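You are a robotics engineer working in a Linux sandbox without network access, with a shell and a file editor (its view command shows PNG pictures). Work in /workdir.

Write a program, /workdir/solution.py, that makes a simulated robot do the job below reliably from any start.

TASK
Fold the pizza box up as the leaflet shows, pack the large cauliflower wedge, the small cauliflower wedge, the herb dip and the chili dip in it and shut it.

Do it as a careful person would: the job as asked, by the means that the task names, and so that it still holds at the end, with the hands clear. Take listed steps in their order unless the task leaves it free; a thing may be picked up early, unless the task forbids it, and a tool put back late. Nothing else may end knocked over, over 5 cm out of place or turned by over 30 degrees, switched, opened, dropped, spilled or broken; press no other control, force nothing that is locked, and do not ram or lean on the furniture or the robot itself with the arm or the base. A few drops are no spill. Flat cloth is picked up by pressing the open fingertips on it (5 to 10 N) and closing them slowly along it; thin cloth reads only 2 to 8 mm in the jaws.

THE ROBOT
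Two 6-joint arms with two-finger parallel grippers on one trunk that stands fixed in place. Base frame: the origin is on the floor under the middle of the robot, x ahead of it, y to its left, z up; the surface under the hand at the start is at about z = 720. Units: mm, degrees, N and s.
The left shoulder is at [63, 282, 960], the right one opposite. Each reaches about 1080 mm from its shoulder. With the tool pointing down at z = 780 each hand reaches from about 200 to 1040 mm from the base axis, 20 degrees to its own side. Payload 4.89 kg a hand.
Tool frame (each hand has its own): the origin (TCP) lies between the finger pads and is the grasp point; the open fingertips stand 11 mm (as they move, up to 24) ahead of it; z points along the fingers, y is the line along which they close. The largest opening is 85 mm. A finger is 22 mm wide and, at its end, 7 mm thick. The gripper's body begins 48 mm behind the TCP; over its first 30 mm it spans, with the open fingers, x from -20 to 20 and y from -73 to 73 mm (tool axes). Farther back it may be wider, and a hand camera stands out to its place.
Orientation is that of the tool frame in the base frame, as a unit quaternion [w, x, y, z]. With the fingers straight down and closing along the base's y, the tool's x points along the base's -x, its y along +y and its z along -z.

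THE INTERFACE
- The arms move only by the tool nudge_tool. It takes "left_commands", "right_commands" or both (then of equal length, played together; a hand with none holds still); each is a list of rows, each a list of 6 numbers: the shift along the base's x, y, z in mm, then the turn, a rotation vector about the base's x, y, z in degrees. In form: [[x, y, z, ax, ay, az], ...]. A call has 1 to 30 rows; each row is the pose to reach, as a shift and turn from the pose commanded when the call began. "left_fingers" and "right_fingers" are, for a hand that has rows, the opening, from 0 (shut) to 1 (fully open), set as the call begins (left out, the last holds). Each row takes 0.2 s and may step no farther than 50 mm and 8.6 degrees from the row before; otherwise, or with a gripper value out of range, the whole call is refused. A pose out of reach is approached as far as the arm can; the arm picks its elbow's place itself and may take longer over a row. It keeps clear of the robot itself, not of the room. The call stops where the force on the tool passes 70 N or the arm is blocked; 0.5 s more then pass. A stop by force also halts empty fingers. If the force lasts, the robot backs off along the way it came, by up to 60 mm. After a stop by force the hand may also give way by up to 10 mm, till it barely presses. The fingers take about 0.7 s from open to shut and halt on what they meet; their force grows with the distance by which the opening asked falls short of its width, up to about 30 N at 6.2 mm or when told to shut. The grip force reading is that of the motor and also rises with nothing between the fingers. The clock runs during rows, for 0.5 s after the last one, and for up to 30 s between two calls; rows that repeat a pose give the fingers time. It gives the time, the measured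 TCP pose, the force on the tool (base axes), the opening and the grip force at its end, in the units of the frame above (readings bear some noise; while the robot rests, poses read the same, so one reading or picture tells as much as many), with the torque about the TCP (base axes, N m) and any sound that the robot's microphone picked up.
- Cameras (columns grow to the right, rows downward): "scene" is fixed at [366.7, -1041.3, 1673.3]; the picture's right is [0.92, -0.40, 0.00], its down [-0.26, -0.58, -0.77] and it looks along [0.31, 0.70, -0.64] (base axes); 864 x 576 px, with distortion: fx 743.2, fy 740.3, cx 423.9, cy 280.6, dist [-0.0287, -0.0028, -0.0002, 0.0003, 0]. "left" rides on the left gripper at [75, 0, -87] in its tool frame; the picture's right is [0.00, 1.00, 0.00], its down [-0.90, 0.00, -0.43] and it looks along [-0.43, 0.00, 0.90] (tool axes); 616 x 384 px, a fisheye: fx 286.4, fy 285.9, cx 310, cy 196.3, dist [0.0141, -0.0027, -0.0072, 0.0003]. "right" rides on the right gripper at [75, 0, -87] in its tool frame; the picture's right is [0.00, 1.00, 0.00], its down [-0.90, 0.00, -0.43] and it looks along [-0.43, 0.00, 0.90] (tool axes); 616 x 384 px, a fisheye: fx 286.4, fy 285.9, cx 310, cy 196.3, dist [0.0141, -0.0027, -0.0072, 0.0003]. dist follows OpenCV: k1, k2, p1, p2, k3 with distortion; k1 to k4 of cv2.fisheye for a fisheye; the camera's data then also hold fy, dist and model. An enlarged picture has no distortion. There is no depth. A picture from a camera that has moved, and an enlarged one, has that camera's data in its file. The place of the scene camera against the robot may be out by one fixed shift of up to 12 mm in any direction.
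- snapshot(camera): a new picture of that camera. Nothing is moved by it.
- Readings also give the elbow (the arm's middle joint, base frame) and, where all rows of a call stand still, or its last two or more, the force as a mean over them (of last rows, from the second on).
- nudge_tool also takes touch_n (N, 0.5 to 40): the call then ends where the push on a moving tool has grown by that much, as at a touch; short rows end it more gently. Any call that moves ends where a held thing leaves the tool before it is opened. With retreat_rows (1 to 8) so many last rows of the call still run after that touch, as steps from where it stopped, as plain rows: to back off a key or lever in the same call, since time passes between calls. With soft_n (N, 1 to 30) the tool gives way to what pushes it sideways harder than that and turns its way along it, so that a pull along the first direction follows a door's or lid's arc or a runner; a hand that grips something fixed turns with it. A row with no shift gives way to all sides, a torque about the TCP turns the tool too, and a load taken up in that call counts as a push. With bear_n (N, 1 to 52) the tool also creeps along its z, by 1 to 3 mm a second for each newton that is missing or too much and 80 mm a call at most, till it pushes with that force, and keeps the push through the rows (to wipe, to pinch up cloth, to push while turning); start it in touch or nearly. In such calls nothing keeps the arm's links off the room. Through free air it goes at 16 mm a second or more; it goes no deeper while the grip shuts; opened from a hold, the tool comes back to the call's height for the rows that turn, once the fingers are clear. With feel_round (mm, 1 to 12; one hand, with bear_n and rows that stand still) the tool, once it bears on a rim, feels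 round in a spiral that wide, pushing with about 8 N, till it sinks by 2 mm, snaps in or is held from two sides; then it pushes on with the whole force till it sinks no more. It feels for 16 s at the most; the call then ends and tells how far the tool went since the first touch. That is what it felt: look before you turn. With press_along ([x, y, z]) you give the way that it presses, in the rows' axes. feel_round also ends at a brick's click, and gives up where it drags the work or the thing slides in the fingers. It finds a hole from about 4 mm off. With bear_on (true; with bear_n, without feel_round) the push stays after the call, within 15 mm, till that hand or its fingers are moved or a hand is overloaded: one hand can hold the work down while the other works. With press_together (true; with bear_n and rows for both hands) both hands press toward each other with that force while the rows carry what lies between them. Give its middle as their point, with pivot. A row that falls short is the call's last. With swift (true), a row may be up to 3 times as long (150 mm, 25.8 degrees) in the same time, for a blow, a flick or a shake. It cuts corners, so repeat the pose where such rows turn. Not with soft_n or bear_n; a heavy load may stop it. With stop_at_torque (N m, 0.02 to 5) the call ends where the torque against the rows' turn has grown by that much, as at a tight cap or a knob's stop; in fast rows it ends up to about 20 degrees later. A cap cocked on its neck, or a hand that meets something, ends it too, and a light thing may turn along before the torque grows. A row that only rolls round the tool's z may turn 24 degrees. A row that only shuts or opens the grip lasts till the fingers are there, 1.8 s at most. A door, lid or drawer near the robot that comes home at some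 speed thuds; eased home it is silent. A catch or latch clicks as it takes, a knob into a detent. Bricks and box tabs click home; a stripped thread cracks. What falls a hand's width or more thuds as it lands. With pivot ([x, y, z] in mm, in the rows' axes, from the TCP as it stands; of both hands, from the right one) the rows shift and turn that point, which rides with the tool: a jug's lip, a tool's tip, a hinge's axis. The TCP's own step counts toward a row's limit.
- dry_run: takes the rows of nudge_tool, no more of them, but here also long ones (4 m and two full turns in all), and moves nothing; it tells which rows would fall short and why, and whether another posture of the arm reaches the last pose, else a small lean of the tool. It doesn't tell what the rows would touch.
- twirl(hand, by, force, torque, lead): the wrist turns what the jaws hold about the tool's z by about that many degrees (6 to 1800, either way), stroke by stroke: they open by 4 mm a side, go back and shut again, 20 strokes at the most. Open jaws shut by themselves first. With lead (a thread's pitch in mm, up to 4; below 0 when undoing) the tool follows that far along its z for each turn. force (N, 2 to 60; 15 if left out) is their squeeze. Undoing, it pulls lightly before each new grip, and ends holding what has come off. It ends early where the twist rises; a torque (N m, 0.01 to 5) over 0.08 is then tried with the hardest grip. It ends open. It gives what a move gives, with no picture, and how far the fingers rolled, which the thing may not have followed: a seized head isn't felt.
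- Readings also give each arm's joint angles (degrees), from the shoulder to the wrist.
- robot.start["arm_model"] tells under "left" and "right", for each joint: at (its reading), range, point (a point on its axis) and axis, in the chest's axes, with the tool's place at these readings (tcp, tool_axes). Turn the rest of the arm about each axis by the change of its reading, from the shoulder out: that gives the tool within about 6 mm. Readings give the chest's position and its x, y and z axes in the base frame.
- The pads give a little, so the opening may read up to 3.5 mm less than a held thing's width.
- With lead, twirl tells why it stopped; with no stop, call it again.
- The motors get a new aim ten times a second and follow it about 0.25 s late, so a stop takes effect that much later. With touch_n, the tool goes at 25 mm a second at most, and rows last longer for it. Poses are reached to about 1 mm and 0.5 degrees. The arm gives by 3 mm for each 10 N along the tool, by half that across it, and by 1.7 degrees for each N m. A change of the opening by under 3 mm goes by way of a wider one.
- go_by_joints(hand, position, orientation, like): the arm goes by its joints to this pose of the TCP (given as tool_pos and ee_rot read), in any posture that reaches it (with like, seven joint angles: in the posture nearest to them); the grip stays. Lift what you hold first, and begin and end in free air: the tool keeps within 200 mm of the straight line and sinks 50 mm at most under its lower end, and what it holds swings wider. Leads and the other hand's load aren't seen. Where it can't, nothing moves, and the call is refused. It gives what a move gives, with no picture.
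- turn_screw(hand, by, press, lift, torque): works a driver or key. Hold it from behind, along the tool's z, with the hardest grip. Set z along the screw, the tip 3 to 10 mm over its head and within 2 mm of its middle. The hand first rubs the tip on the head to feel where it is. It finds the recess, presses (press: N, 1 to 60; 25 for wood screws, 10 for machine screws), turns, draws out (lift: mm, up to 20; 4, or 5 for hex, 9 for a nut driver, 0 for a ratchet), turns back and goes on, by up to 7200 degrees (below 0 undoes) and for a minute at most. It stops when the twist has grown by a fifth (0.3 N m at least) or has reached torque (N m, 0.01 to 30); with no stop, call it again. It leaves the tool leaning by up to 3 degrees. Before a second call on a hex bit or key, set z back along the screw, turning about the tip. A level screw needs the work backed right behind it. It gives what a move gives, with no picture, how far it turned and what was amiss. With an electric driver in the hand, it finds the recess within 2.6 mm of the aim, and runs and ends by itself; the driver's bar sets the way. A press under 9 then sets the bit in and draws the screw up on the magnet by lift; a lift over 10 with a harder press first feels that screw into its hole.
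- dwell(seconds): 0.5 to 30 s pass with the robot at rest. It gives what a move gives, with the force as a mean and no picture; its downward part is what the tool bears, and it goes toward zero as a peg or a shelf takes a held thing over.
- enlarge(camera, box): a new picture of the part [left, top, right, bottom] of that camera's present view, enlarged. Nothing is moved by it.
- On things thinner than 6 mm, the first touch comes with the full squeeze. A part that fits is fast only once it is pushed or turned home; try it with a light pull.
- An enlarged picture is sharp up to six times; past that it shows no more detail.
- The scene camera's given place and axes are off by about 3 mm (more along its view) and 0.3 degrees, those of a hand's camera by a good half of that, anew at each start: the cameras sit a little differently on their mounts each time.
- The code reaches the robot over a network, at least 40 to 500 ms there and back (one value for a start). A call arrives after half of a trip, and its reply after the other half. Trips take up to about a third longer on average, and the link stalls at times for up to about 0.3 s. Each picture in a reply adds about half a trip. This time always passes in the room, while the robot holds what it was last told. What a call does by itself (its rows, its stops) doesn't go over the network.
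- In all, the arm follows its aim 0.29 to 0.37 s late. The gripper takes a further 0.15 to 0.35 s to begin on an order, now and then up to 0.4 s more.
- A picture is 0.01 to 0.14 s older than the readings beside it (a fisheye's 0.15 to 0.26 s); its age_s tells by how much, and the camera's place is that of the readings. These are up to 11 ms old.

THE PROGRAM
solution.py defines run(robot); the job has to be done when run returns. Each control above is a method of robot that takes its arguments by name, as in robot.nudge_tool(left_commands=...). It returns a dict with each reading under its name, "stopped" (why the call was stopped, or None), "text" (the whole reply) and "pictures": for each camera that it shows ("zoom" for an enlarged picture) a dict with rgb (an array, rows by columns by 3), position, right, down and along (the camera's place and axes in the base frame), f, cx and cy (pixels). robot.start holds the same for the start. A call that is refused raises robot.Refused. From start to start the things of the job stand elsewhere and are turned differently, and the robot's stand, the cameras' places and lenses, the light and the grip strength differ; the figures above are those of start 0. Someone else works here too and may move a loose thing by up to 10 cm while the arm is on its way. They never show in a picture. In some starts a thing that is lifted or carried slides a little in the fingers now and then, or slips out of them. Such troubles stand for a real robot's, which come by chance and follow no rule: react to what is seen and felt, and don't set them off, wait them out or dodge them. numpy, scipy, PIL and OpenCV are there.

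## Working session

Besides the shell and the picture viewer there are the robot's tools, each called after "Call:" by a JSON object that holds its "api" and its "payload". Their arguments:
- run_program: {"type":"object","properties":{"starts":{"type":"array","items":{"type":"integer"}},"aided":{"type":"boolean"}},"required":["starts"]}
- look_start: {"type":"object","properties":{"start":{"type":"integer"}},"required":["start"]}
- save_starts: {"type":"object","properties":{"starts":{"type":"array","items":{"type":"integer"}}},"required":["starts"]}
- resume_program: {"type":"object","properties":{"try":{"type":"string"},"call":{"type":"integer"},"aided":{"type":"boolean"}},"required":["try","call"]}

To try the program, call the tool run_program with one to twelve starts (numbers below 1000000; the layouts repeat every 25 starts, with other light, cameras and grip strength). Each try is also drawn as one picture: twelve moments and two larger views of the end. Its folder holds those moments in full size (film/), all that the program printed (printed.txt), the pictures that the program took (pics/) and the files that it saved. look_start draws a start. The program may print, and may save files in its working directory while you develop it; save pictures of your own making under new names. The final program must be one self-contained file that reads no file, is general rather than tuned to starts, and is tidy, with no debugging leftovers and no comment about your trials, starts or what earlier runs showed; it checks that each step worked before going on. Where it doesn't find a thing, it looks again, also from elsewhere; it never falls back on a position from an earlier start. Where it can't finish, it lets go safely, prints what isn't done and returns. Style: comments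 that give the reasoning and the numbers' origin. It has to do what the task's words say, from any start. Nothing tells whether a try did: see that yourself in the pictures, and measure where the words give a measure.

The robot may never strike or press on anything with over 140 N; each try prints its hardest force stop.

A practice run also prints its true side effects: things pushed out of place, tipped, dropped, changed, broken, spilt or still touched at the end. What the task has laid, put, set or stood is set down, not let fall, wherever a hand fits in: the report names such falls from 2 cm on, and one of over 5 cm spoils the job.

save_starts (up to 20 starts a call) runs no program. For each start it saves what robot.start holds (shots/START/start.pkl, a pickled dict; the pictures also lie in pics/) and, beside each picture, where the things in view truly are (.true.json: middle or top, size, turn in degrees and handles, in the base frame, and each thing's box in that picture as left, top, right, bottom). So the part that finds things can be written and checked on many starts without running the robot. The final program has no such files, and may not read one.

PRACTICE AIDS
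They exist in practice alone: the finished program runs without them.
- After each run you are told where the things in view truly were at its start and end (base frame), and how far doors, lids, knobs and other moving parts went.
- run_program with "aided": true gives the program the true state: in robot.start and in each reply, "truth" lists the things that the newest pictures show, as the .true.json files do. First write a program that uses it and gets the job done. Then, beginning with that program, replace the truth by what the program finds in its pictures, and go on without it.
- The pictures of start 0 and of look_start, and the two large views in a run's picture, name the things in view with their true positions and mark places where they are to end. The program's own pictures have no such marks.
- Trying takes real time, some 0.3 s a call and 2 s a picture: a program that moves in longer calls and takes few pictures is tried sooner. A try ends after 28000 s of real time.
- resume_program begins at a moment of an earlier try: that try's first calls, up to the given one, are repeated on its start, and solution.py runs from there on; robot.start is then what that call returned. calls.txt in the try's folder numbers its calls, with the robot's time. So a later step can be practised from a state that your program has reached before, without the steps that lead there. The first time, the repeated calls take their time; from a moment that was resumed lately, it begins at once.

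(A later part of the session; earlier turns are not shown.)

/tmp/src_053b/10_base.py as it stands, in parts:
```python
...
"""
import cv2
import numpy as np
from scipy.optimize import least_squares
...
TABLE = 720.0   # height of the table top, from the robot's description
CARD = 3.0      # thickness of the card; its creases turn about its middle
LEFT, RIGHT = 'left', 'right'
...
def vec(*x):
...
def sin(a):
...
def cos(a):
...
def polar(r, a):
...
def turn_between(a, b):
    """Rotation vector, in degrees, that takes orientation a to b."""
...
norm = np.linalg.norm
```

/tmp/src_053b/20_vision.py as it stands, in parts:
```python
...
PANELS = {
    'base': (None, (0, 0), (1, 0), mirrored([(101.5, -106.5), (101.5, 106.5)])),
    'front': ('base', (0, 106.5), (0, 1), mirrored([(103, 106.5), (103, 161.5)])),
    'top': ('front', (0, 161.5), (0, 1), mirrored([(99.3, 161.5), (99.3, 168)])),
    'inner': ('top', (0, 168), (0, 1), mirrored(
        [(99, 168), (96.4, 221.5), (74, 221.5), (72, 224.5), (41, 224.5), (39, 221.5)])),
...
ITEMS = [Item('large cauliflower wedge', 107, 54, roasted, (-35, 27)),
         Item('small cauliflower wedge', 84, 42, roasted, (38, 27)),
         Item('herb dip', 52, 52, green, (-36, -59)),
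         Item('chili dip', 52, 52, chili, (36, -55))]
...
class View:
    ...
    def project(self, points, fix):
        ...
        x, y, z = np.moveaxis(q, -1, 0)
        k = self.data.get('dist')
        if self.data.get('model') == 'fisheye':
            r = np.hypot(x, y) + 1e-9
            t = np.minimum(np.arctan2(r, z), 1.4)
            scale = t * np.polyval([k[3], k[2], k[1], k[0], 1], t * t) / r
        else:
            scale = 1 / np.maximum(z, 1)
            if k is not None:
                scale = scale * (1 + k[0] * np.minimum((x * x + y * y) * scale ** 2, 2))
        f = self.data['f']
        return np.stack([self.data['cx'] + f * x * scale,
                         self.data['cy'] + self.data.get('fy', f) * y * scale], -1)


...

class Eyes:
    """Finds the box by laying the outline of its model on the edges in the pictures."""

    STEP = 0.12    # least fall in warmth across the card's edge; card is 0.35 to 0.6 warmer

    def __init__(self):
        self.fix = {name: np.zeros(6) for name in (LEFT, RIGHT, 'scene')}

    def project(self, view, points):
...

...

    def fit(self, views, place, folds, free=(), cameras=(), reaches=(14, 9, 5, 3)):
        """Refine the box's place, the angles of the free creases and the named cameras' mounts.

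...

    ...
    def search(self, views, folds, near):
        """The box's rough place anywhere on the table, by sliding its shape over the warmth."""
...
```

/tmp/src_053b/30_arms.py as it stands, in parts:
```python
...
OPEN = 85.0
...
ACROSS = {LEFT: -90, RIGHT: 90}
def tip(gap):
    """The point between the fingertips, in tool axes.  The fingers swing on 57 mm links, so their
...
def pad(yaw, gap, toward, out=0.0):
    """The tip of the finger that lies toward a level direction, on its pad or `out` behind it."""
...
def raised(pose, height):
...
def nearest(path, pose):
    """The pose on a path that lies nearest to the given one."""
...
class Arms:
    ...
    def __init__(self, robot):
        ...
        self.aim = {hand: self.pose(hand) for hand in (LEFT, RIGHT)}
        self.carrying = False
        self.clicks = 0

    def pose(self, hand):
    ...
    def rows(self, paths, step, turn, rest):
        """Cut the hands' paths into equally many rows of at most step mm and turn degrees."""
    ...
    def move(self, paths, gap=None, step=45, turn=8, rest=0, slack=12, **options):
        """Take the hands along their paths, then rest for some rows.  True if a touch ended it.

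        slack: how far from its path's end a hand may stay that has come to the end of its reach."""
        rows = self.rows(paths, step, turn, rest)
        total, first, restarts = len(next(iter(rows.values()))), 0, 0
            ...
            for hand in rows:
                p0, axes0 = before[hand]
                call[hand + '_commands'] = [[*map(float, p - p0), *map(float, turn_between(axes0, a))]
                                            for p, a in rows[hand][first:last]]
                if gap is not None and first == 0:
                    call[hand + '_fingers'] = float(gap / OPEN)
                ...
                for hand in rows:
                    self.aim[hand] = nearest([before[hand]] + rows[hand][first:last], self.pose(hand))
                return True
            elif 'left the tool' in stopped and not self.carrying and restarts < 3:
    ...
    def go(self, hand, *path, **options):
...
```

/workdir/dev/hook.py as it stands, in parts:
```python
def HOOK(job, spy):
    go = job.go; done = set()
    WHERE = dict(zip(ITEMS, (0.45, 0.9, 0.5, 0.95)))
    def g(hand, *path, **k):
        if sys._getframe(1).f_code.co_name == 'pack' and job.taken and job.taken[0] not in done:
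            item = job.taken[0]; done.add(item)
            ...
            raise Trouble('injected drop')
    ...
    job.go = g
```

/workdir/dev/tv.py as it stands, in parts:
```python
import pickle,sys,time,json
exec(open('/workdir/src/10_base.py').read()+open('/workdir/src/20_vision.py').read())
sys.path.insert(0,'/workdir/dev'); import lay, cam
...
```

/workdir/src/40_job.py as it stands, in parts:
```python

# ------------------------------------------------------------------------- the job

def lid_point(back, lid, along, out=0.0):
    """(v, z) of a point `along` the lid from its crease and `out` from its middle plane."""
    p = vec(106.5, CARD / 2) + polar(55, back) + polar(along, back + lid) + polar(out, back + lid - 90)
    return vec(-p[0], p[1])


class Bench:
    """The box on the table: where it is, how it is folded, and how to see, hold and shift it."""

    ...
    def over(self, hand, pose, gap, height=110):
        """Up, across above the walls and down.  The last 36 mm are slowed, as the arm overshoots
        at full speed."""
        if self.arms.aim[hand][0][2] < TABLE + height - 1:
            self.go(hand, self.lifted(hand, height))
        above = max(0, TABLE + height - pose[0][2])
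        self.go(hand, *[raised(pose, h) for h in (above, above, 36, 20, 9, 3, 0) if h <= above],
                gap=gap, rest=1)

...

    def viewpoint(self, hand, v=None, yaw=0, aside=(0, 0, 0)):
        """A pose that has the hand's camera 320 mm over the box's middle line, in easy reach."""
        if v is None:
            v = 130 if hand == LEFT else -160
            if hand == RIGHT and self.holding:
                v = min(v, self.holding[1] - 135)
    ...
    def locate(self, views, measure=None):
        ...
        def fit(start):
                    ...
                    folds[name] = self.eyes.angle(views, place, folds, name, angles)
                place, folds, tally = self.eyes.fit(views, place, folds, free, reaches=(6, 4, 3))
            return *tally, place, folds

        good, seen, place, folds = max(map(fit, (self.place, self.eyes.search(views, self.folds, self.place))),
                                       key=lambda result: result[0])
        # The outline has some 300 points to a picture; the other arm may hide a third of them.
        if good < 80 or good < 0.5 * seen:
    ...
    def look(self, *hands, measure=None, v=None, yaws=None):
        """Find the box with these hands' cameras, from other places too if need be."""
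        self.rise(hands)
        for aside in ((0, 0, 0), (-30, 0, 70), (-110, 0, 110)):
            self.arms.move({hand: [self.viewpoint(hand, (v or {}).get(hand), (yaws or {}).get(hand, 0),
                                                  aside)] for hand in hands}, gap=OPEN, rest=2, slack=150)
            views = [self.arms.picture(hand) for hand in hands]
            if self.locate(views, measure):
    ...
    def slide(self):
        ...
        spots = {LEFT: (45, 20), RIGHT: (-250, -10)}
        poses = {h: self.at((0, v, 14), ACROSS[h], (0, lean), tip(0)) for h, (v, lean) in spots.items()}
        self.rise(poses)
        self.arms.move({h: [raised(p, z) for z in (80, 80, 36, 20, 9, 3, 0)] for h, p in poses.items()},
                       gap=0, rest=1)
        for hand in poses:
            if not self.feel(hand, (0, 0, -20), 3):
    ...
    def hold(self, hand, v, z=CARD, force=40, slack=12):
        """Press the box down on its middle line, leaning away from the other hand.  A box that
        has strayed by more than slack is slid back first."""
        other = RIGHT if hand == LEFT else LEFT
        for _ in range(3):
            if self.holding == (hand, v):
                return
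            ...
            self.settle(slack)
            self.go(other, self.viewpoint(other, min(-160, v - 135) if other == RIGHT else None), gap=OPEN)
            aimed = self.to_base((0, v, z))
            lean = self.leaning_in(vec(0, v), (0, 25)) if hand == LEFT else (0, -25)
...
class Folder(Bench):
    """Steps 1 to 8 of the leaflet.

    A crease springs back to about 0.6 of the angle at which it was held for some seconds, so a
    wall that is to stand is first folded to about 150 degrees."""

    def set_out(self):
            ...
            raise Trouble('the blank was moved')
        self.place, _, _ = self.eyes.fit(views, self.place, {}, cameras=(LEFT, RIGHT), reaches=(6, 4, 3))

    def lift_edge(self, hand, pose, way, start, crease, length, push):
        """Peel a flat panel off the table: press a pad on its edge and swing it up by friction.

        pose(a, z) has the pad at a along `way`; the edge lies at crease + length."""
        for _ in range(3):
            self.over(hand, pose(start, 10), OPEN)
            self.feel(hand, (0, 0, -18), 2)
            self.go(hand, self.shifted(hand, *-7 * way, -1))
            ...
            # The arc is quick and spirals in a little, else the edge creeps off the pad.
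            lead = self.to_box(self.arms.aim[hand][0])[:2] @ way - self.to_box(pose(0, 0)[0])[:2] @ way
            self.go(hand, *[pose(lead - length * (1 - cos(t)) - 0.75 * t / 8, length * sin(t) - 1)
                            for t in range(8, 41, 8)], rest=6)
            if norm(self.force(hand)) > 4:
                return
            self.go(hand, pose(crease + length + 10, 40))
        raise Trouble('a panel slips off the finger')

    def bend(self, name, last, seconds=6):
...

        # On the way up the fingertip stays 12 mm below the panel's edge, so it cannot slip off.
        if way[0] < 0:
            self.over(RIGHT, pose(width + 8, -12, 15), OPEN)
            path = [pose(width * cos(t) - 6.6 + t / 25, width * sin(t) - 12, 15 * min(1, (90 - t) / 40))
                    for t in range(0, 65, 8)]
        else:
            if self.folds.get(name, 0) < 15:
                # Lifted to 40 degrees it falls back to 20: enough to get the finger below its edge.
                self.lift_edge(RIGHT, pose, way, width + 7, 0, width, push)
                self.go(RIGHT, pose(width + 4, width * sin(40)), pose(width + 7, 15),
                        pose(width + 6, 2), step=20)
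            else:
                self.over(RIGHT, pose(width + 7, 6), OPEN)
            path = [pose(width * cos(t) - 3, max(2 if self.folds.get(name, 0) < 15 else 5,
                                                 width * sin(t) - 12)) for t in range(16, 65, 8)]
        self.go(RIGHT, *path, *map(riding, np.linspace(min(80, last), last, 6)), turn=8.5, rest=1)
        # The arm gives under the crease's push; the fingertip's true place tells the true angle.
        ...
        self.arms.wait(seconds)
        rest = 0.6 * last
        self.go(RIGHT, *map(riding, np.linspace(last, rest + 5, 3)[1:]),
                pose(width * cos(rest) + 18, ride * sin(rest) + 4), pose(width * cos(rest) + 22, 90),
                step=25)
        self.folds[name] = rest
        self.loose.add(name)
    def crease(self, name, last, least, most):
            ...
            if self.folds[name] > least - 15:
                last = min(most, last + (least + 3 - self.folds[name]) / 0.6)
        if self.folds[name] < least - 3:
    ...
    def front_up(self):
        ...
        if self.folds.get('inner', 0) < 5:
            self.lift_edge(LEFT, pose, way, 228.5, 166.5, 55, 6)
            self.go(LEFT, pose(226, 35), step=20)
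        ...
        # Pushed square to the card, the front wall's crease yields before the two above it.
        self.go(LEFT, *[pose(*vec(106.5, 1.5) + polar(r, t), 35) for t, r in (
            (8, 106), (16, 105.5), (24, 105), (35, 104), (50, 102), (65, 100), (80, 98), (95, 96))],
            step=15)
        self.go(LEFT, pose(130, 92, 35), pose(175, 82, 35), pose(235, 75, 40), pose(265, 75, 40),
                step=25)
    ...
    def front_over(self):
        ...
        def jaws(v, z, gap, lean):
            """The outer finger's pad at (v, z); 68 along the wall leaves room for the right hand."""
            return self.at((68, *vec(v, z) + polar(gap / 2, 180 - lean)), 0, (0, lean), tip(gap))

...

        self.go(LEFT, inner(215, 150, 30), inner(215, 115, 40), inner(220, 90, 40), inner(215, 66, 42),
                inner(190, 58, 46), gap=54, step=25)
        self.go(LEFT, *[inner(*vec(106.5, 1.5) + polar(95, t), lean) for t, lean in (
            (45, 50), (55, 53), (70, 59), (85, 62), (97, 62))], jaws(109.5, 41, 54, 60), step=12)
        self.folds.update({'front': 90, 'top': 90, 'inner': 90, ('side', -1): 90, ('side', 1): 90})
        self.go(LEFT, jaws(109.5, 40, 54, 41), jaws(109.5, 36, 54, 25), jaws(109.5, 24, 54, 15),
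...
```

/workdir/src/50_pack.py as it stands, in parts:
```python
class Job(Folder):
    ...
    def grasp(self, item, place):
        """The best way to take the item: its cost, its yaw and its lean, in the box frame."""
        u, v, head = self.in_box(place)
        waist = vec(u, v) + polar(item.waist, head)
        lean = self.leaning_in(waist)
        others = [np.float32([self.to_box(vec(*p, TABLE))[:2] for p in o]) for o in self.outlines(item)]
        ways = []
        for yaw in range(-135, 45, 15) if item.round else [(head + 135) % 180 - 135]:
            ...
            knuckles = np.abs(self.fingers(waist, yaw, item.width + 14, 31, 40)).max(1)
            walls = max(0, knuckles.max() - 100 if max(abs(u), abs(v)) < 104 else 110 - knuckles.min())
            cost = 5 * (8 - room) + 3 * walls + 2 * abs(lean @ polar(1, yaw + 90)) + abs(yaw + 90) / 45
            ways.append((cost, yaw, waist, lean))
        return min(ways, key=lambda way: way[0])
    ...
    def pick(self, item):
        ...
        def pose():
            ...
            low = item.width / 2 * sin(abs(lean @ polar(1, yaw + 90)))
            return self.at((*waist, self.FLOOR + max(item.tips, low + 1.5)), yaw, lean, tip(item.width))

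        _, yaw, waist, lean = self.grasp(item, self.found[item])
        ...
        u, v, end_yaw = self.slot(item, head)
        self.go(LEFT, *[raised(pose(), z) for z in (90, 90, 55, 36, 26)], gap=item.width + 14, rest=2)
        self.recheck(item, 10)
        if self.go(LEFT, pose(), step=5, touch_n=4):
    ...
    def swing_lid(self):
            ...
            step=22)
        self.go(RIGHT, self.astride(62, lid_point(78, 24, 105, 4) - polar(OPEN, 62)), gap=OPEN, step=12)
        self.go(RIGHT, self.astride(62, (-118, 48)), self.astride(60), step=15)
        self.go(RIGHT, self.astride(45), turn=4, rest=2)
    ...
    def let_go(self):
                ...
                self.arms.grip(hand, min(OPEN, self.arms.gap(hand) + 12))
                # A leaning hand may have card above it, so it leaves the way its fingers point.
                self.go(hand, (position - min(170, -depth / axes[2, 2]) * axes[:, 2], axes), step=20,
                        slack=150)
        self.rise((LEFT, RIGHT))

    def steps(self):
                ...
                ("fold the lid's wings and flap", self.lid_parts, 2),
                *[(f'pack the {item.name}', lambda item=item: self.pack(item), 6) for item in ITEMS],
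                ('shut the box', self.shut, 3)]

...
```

```bash
cd /workdir && rm -f dev/hook.py && python3 - <<'E'
def edit(p, pairs):
    s=open(p).read()
    for a,b in pairs:
        assert s.count(a)==1,(p,a,s.count(a))
        s=s.replace(a,b)
    open(p,'w').write(s)

edit('src/30_arms.py',[
("""                p0, axes0 = before[hand]
                call[hand + '_commands'] = [[*map(float, p - p0), *map(float, turn_between(axes0, a))]
                                            for p, a in rows[hand][first:last]]
""","""                origin, axes = before[hand]
                call[hand + '_commands'] = [np.r_[p - origin, turn_between(axes, a)].tolist()
                                            for p, a in rows[hand][first:last]]
"""),
("""                    self.aim[hand] = nearest([before[hand]] + rows[hand][first:last], self.pose(hand))
""","""                    path = [before[hand], *rows[hand][first:last]]
                    self.aim[hand] = nearest(path, self.pose(hand))
"""),
("""        slack: how far from its path's end a hand may stay that has come to the end of its reach.\"\"\"
""","""        gap is the opening in mm.  step and turn stay under a row's limits of 50 mm and 8.6 degrees.
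        slack: how far from its path's end a hand may stay that has come to the end of its reach.\"\"\"
"""),
("""        self.carrying = False
        self.clicks = 0
""","""        self.carrying = False   # whether a thing that leaves the fingers is a loss
        self.clicks = 0         # clicks heard so far; only the tabs of the front wall make them
"""),
])

edit('src/40_job.py',[
("""    p = vec(106.5, CARD / 2) + polar(55, back) + polar(along, back + lid) + polar(out, back + lid - 90)
    return vec(-p[0], p[1])
""","""    crease = vec(106.5, CARD / 2) + polar(55, back)   # the back wall's foot and its height
    return (crease + polar(along, back + lid) + polar(out, back + lid - 90)) * (-1, 1)
"""),
("""    def viewpoint(self, hand, v=None, yaw=0, aside=(0, 0, 0)):
        \"\"\"A pose that has the hand's camera 320 mm over the box's middle line, in easy reach.\"\"\"
        if v is None:
""","""    def viewpoint(self, hand, v=None, yaw=0, aside=(0, 0, 0)):
        \"\"\"A pose that has the hand's camera 320 mm over the box's middle line, in easy reach.\"\"\"
        if v is None:
            # Each hand keeps to its own half, and 135 mm from the other one.
"""),
("""        good, seen, place, folds = max(map(fit, (self.place, self.eyes.search(views, self.folds, self.place))),
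                                       key=lambda result: result[0])
""","""        # The box may have been moved, so a search of the whole table competes with its last place.
        guesses = self.place, self.eyes.search(views, self.folds, self.place)
        good, seen, place, folds = max(map(fit, guesses), key=lambda result: result[0])
"""),
("""        self.rise(hands)
        for aside in ((0, 0, 0), (-30, 0, 70), (-110, 0, 110)):
            self.arms.move({hand: [self.viewpoint(hand, (v or {}).get(hand), (yaws or {}).get(hand, 0),
                                                  aside)] for hand in hands}, gap=OPEN, rest=2, slack=150)
""","""        v, yaws = v or {}, yaws or {}
        self.rise(hands)
        for aside in ((0, 0, 0), (-30, 0, 70), (-110, 0, 110)):
            self.arms.move({h: [self.viewpoint(h, v.get(h), yaws.get(h, 0), aside)] for h in hands},
                           gap=OPEN, rest=2, slack=150)
"""),
("""        poses = {h: self.at((0, v, 14), ACROSS[h], (0, lean), tip(0)) for h, (v, lean) in spots.items()}
        self.rise(poses)
        self.arms.move({h: [raised(p, z) for z in (80, 80, 36, 20, 9, 3, 0)] for h, p in poses.items()},
                       gap=0, rest=1)
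""","""        poses = {hand: self.at((0, v, 14), ACROSS[hand], (0, lean), tip(0))
                 for hand, (v, lean) in spots.items()}
        self.rise(poses)
        self.arms.move({hand: [raised(pose, height) for height in (80, 80, *SLOWING)]
                        for hand, pose in poses.items()}, gap=0, rest=1)
"""),
("""        \"\"\"Up, across above the walls and down.  The last 36 mm are slowed, as the arm overshoots
        at full speed.\"\"\"
""","""        \"\"\"Up, across above the walls and down.\"\"\"
"""),
("""for h in (above, above, 36, 20, 9, 3, 0) if h <= above],""","""for h in (above, above, *SLOWING) if h <= above],"""),
("""            self.go(other, self.viewpoint(other, min(-160, v - 135) if other == RIGHT else None), gap=OPEN)
""","""            aside = min(-160, v - 135) if other == RIGHT else None
            self.go(other, self.viewpoint(other, aside), gap=OPEN)
"""),
("""        \"\"\"Press the box down on its middle line, leaning away from the other hand.  A box that
        has strayed by more than slack is slid back first.\"\"\"
""","""        \"\"\"Press the box down on its middle line, leaning away from the other hand.  A box that
        has strayed by more than slack is slid back first.

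        40 N give friction enough against the other hand's pushes of up to 14 N.\"\"\"
"""),
("""        self.place, _, _ = self.eyes.fit(views, self.place, {}, cameras=(LEFT, RIGHT), reaches=(6, 4, 3))
""","""        self.place, _, _ = self.eyes.fit(views, self.place, {}, cameras=(LEFT, RIGHT), reaches=FINE)
"""),
("""self.eyes.fit(views, place, folds, free, reaches=(6, 4, 3))""","""self.eyes.fit(views, place, folds, free, reaches=FINE)"""),
("""    def lift_edge(self, hand, pose, way, start, crease, length, push):
        \"\"\"Peel a flat panel off the table: press a pad on its edge and swing it up by friction.

        pose(a, z) has the pad at a along `way`; the edge lies at crease + length.\"\"\"
        for _ in range(3):
            self.over(hand, pose(start, 10), OPEN)
""","""    def lift_edge(self, hand, pose, way, edge, length, push):
        \"\"\"Peel a flat panel off the table: press a pad on its edge and swing it up by friction.

        pose(a, z) has the pad at a along `way`; the edge lies at a = edge, `length` from its
        crease, and is pushed with `push` newtons.\"\"\"
        for _ in range(3):
            self.over(hand, pose(edge + 7, 10), OPEN)
"""),
("""            lead = self.to_box(self.arms.aim[hand][0])[:2] @ way - self.to_box(pose(0, 0)[0])[:2] @ way
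""","""            lead = ((self.arms.aim[hand][0] - pose(0, 0)[0]) @ self.axes())[:2] @ way
"""),
("""            if norm(self.force(hand)) > 4:
                return
            self.go(hand, pose(crease + length + 10, 40))
""","""            # A panel that has come along still pushes on the pad.
            if norm(self.force(hand)) > 4:
                return
            self.go(hand, pose(edge + 10, 40))
"""),
("self.lift_edge(RIGHT, pose, way, width + 7, 0, width, push)","self.lift_edge(RIGHT, pose, way, width, width, push)"),
("self.lift_edge(LEFT, pose, way, 228.5, 166.5, 55, 6)","self.lift_edge(LEFT, pose, way, 221.5, 55, 6)"),
("""        # On the way up the fingertip stays 12 mm below the panel's edge, so it cannot slip off.
        if way[0] < 0:
            self.over(RIGHT, pose(width + 8, -12, 15), OPEN)
            path = [pose(width * cos(t) - 6.6 + t / 25, width * sin(t) - 12, 15 * min(1, (90 - t) / 40))
                    for t in range(0, 65, 8)]
        else:
            if self.folds.get(name, 0) < 15:
                # Lifted to 40 degrees it falls back to 20: enough to get the finger below its edge.
""","""        # On the way up the fingertip stays 12 mm below the panel's edge, so it cannot slip off.
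        if way[0] < 0:
            # A near panel overhangs the table, so the finger starts below it.
            self.over(RIGHT, pose(width + 8, -12, 15), OPEN)
            path = [pose(width * cos(t) - 6.6 + t / 25, width * sin(t) - 12,
                         15 * min(1, (90 - t) / 40)) for t in range(0, 65, 8)]
        else:
            flat = self.folds.get(name, 0) < 15
            if flat:
                # Lifted to 40 degrees it falls back to 20, which lets the finger below its edge.
"""),
("""            path = [pose(width * cos(t) - 3, max(2 if self.folds.get(name, 0) < 15 else 5,
                                                 width * sin(t) - 12)) for t in range(16, 65, 8)]
""","""            path = [pose(width * cos(t) - 3, max(2 if flat else 5, width * sin(t) - 12))
                    for t in range(16, 65, 8)]
"""),
("""        rest = 0.6 * last
        self.go(RIGHT, *map(riding, np.linspace(last, rest + 5, 3)[1:]),
                pose(width * cos(rest) + 18, ride * sin(rest) + 4), pose(width * cos(rest) + 22, 90),
                step=25)
""","""        rest = KEPT * last
        a, z = width * cos(rest), ride * sin(rest)
        self.go(RIGHT, *map(riding, np.linspace(last, rest + 5, 3)[1:]), pose(a + 18, z + 4),
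                pose(a + 22, 90), step=25)
"""),
("(least + 3 - self.folds[name]) / 0.6)","(least + 3 - self.folds[name]) / KEPT)"),
("""    \"\"\"Steps 1 to 8 of the leaflet.

    A crease springs back to about 0.6 of the angle at which it was held for some seconds, so a
    wall that is to stand is first folded to about 150 degrees.\"\"\"
""","""    \"\"\"Steps 1 to 8 of the leaflet.  The fingers' paths are arcs round the creases in PANELS.\"\"\"
"""),
("""# ------------------------------------------------------------------------- the job

""","""# ------------------------------------------------------------------------- the job

# The last rows of a descent, as heights above its end: at full speed the arm would overshoot.
SLOWING = 36, 20, 9, 3, 0
# A crease keeps this share of the angle at which it was held for some 6 s, so a wall that is to
# stand is first folded to about 150 degrees.
KEPT = 0.6


"""),
("""        self.go(LEFT, *[pose(*vec(106.5, 1.5) + polar(r, t), 35) for t, r in (
            (8, 106), (16, 105.5), (24, 105), (35, 104), (50, 102), (65, 100), (80, 98), (95, 96))],
            step=15)
""","""        arc = (106, 8), (105.5, 16), (105, 24), (104, 35), (102, 50), (100, 65), (98, 80), (96, 95)
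        self.go(LEFT, *[pose(*FRONT + polar(*point), 35) for point in arc], step=15)
"""),
("""            \"\"\"The outer finger's pad at (v, z); 68 along the wall leaves room for the right hand.\"\"\"
""","""            \"\"\"The outer finger's pad at (v, z); u = 68 leaves room for the right hand.\"\"\"
"""),
("""        self.go(LEFT, inner(215, 150, 30), inner(215, 115, 40), inner(220, 90, 40), inner(215, 66, 42),
                inner(190, 58, 46), gap=54, step=25)
        self.go(LEFT, *[inner(*vec(106.5, 1.5) + polar(95, t), lean) for t, lean in (
            (45, 50), (55, 53), (70, 59), (85, 62), (97, 62))], jaws(109.5, 41, 54, 60), step=12)
""","""        # The inner finger gets under the sloping walls and pushes them upright.
        self.go(LEFT, inner(215, 150, 30), inner(215, 115, 40), inner(220, 90, 40),
                inner(215, 66, 42), inner(190, 58, 46), gap=54, step=25)
        self.go(LEFT, *[inner(*FRONT + polar(95, t), lean) for t, lean in (
            (45, 50), (55, 53), (70, 59), (85, 62), (97, 62))], jaws(109.5, 41, 54, 60), step=12)
        # The hand rights itself about the outer fingertip, then sinks and closes by stages.
"""),
("""KEPT = 0.6
""","""KEPT = 0.6
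FRONT = vec(106.5, CARD / 2)   # (v, z) of the crease at the front wall's foot
"""),
])

edit('src/20_vision.py',[
("""class Eyes:
    \"\"\"Finds the box by laying the outline of its model on the edges in the pictures.\"\"\"
""","""# How many pixels from the model's outline an edge is sought, in the rounds of a fit.
COARSE, FINE = (14, 9, 5, 3), (6, 4, 3)


class Eyes:
    \"\"\"Finds the box by laying the outline of its model on the edges in the pictures.\"\"\"
"""),
("reaches=(14, 9, 5, 3)):","reaches=COARSE):"),
("""        self.fix = {name: np.zeros(6) for name in (LEFT, RIGHT, 'scene')}
""","""        self.fix = {hand: np.zeros(6) for hand in (LEFT, RIGHT)}
"""),
("""        k = self.data.get('dist')
        if self.data.get('model') == 'fisheye':
            r = np.hypot(x, y) + 1e-9
            t = np.minimum(np.arctan2(r, z), 1.4)
            scale = t * np.polyval([k[3], k[2], k[1], k[0], 1], t * t) / r
        else:
            scale = 1 / np.maximum(z, 1)
            if k is not None:
                scale = scale * (1 + k[0] * np.minimum((x * x + y * y) * scale ** 2, 2))
        f = self.data['f']
        return np.stack([self.data['cx'] + f * x * scale,
                         self.data['cy'] + self.data.get('fy', f) * y * scale], -1)
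""","""        k = self.data.get('dist')
        if self.data.get('model') == 'fisheye':
            r = np.hypot(x, y) + 1e-9
            t = np.minimum(np.arctan2(r, z), 1.4)   # farther out the polynomial folds back
            scale = t * np.polyval([k[3], k[2], k[1], k[0], 1], t * t) / r
        else:
            scale = 1 / np.maximum(z, 1)
            if k is not None:
                scale = scale * (1 + k[0] * np.minimum((x * x + y * y) * scale ** 2, 2))
        f = self.data['f']
        return np.stack([self.data['cx'] + f * x * scale,
                         self.data['cy'] + self.data.get('fy', f) * y * scale], -1)
"""),
])

edit('src/50_pack.py',[
("""        others = [np.float32([self.to_box(vec(*p, TABLE))[:2] for p in o]) for o in self.outlines(item)]
""","""        others = [np.float32([self.to_box(vec(*point, TABLE))[:2] for point in outline])
                  for outline in self.outlines(item)]
"""),
("""        \"\"\"The best way to take the item: its cost, its yaw and its lean, in the box frame.\"\"\"
""","""        \"\"\"The best way to take the item: its cost, yaw, point and lean, in the box frame.\"\"\"
"""),
("""            walls = max(0, knuckles.max() - 100 if max(abs(u), abs(v)) < 104 else 110 - knuckles.min())
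            cost = 5 * (8 - room) + 3 * walls + 2 * abs(lean @ polar(1, yaw + 90)) + abs(yaw + 90) / 45
""","""            inside = max(abs(u), abs(v)) < 104
            walls = max(0, knuckles.max() - 100 if inside else 110 - knuckles.min())
            # Room for the fingers counts most; next come level fingertips and a short turn.
            askew = abs(lean @ polar(1, yaw + 90))
            cost = 5 * (8 - room) + 3 * walls + 2 * askew + abs(yaw + 90) / 45
"""),
("""            return self.at((*waist, self.FLOOR + max(item.tips, low + 1.5)), yaw, lean, tip(item.width))
""","""            z = self.FLOOR + max(item.tips, low + 1.5)
            return self.at((*waist, z), yaw, lean, tip(item.width))
"""),
("""        self.go(LEFT, *[raised(pose(), z) for z in (90, 90, 55, 36, 26)], gap=item.width + 14, rest=2)
""","""        self.go(LEFT, *[raised(pose(), height) for height in (90, 90, 55, 36, 26)],
                gap=item.width + 14, rest=2)
"""),
("""        self.go(RIGHT, self.astride(62, lid_point(78, 24, 105, 4) - polar(OPEN, 62)), gap=OPEN, step=12)
""","""        lower = lid_point(78, 24, 105, 4) - polar(OPEN, 62)
        self.go(RIGHT, self.astride(62, lower), gap=OPEN, step=12)
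"""),
("""                # A leaning hand may have card above it, so it leaves the way its fingers point.
                self.go(hand, (position - min(170, -depth / axes[2, 2]) * axes[:, 2], axes), step=20,
                        slack=150)
""","""                # A leaning hand may have card above it, so it backs out along its fingers.
                back = min(170, -depth / axes[2, 2]) * axes[:, 2]
                self.go(hand, (position - back, axes), step=20, slack=150)
"""),
("""                *[(f'pack the {item.name}', lambda item=item: self.pack(item), 6) for item in ITEMS],
""","""                *[(f'pack the {item.name}', partial(self.pack, item), 6) for item in ITEMS],
"""),
])
edit('src/10_base.py',[("import cv2\n","from functools import partial\n\nimport cv2\n")])
E
awk 'length>100{print FILENAME":"FNR": "length}' src/*.py; grep -n "'scene'" src/*.py dev/spy.py; python3 dev/build.py dev; python3 - <<'E'
import json,glob
ms=set()
for f in glob.glob('/workdir/shots/*/pics/*.json'):
    if 'true' in f: continue
    d=json.load(open(f)); ms.add((f.split('_')[-1],d.get('model')))
print(ms)
E
```

```text
{('left.json', 'fisheye'), ('right.json', 'fisheye'), ('scene.json', 'radial')}
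```

```bash
cd /workdir && ls dev/hook.py; python3 dev/build.py dev && tail -3 solution.py
```

```text
        print('ok'); spy.log(f'STEP {min(i, LAST) + 1} call {spy.n} ' + json.dumps(dump(job)))
    import pickle; pickle.dump(spy.rows, open('rows.pkl', 'wb'))
def HOOK(job, spy): pass
ls: cannot access 'dev/hook.py': No such file or directory
```

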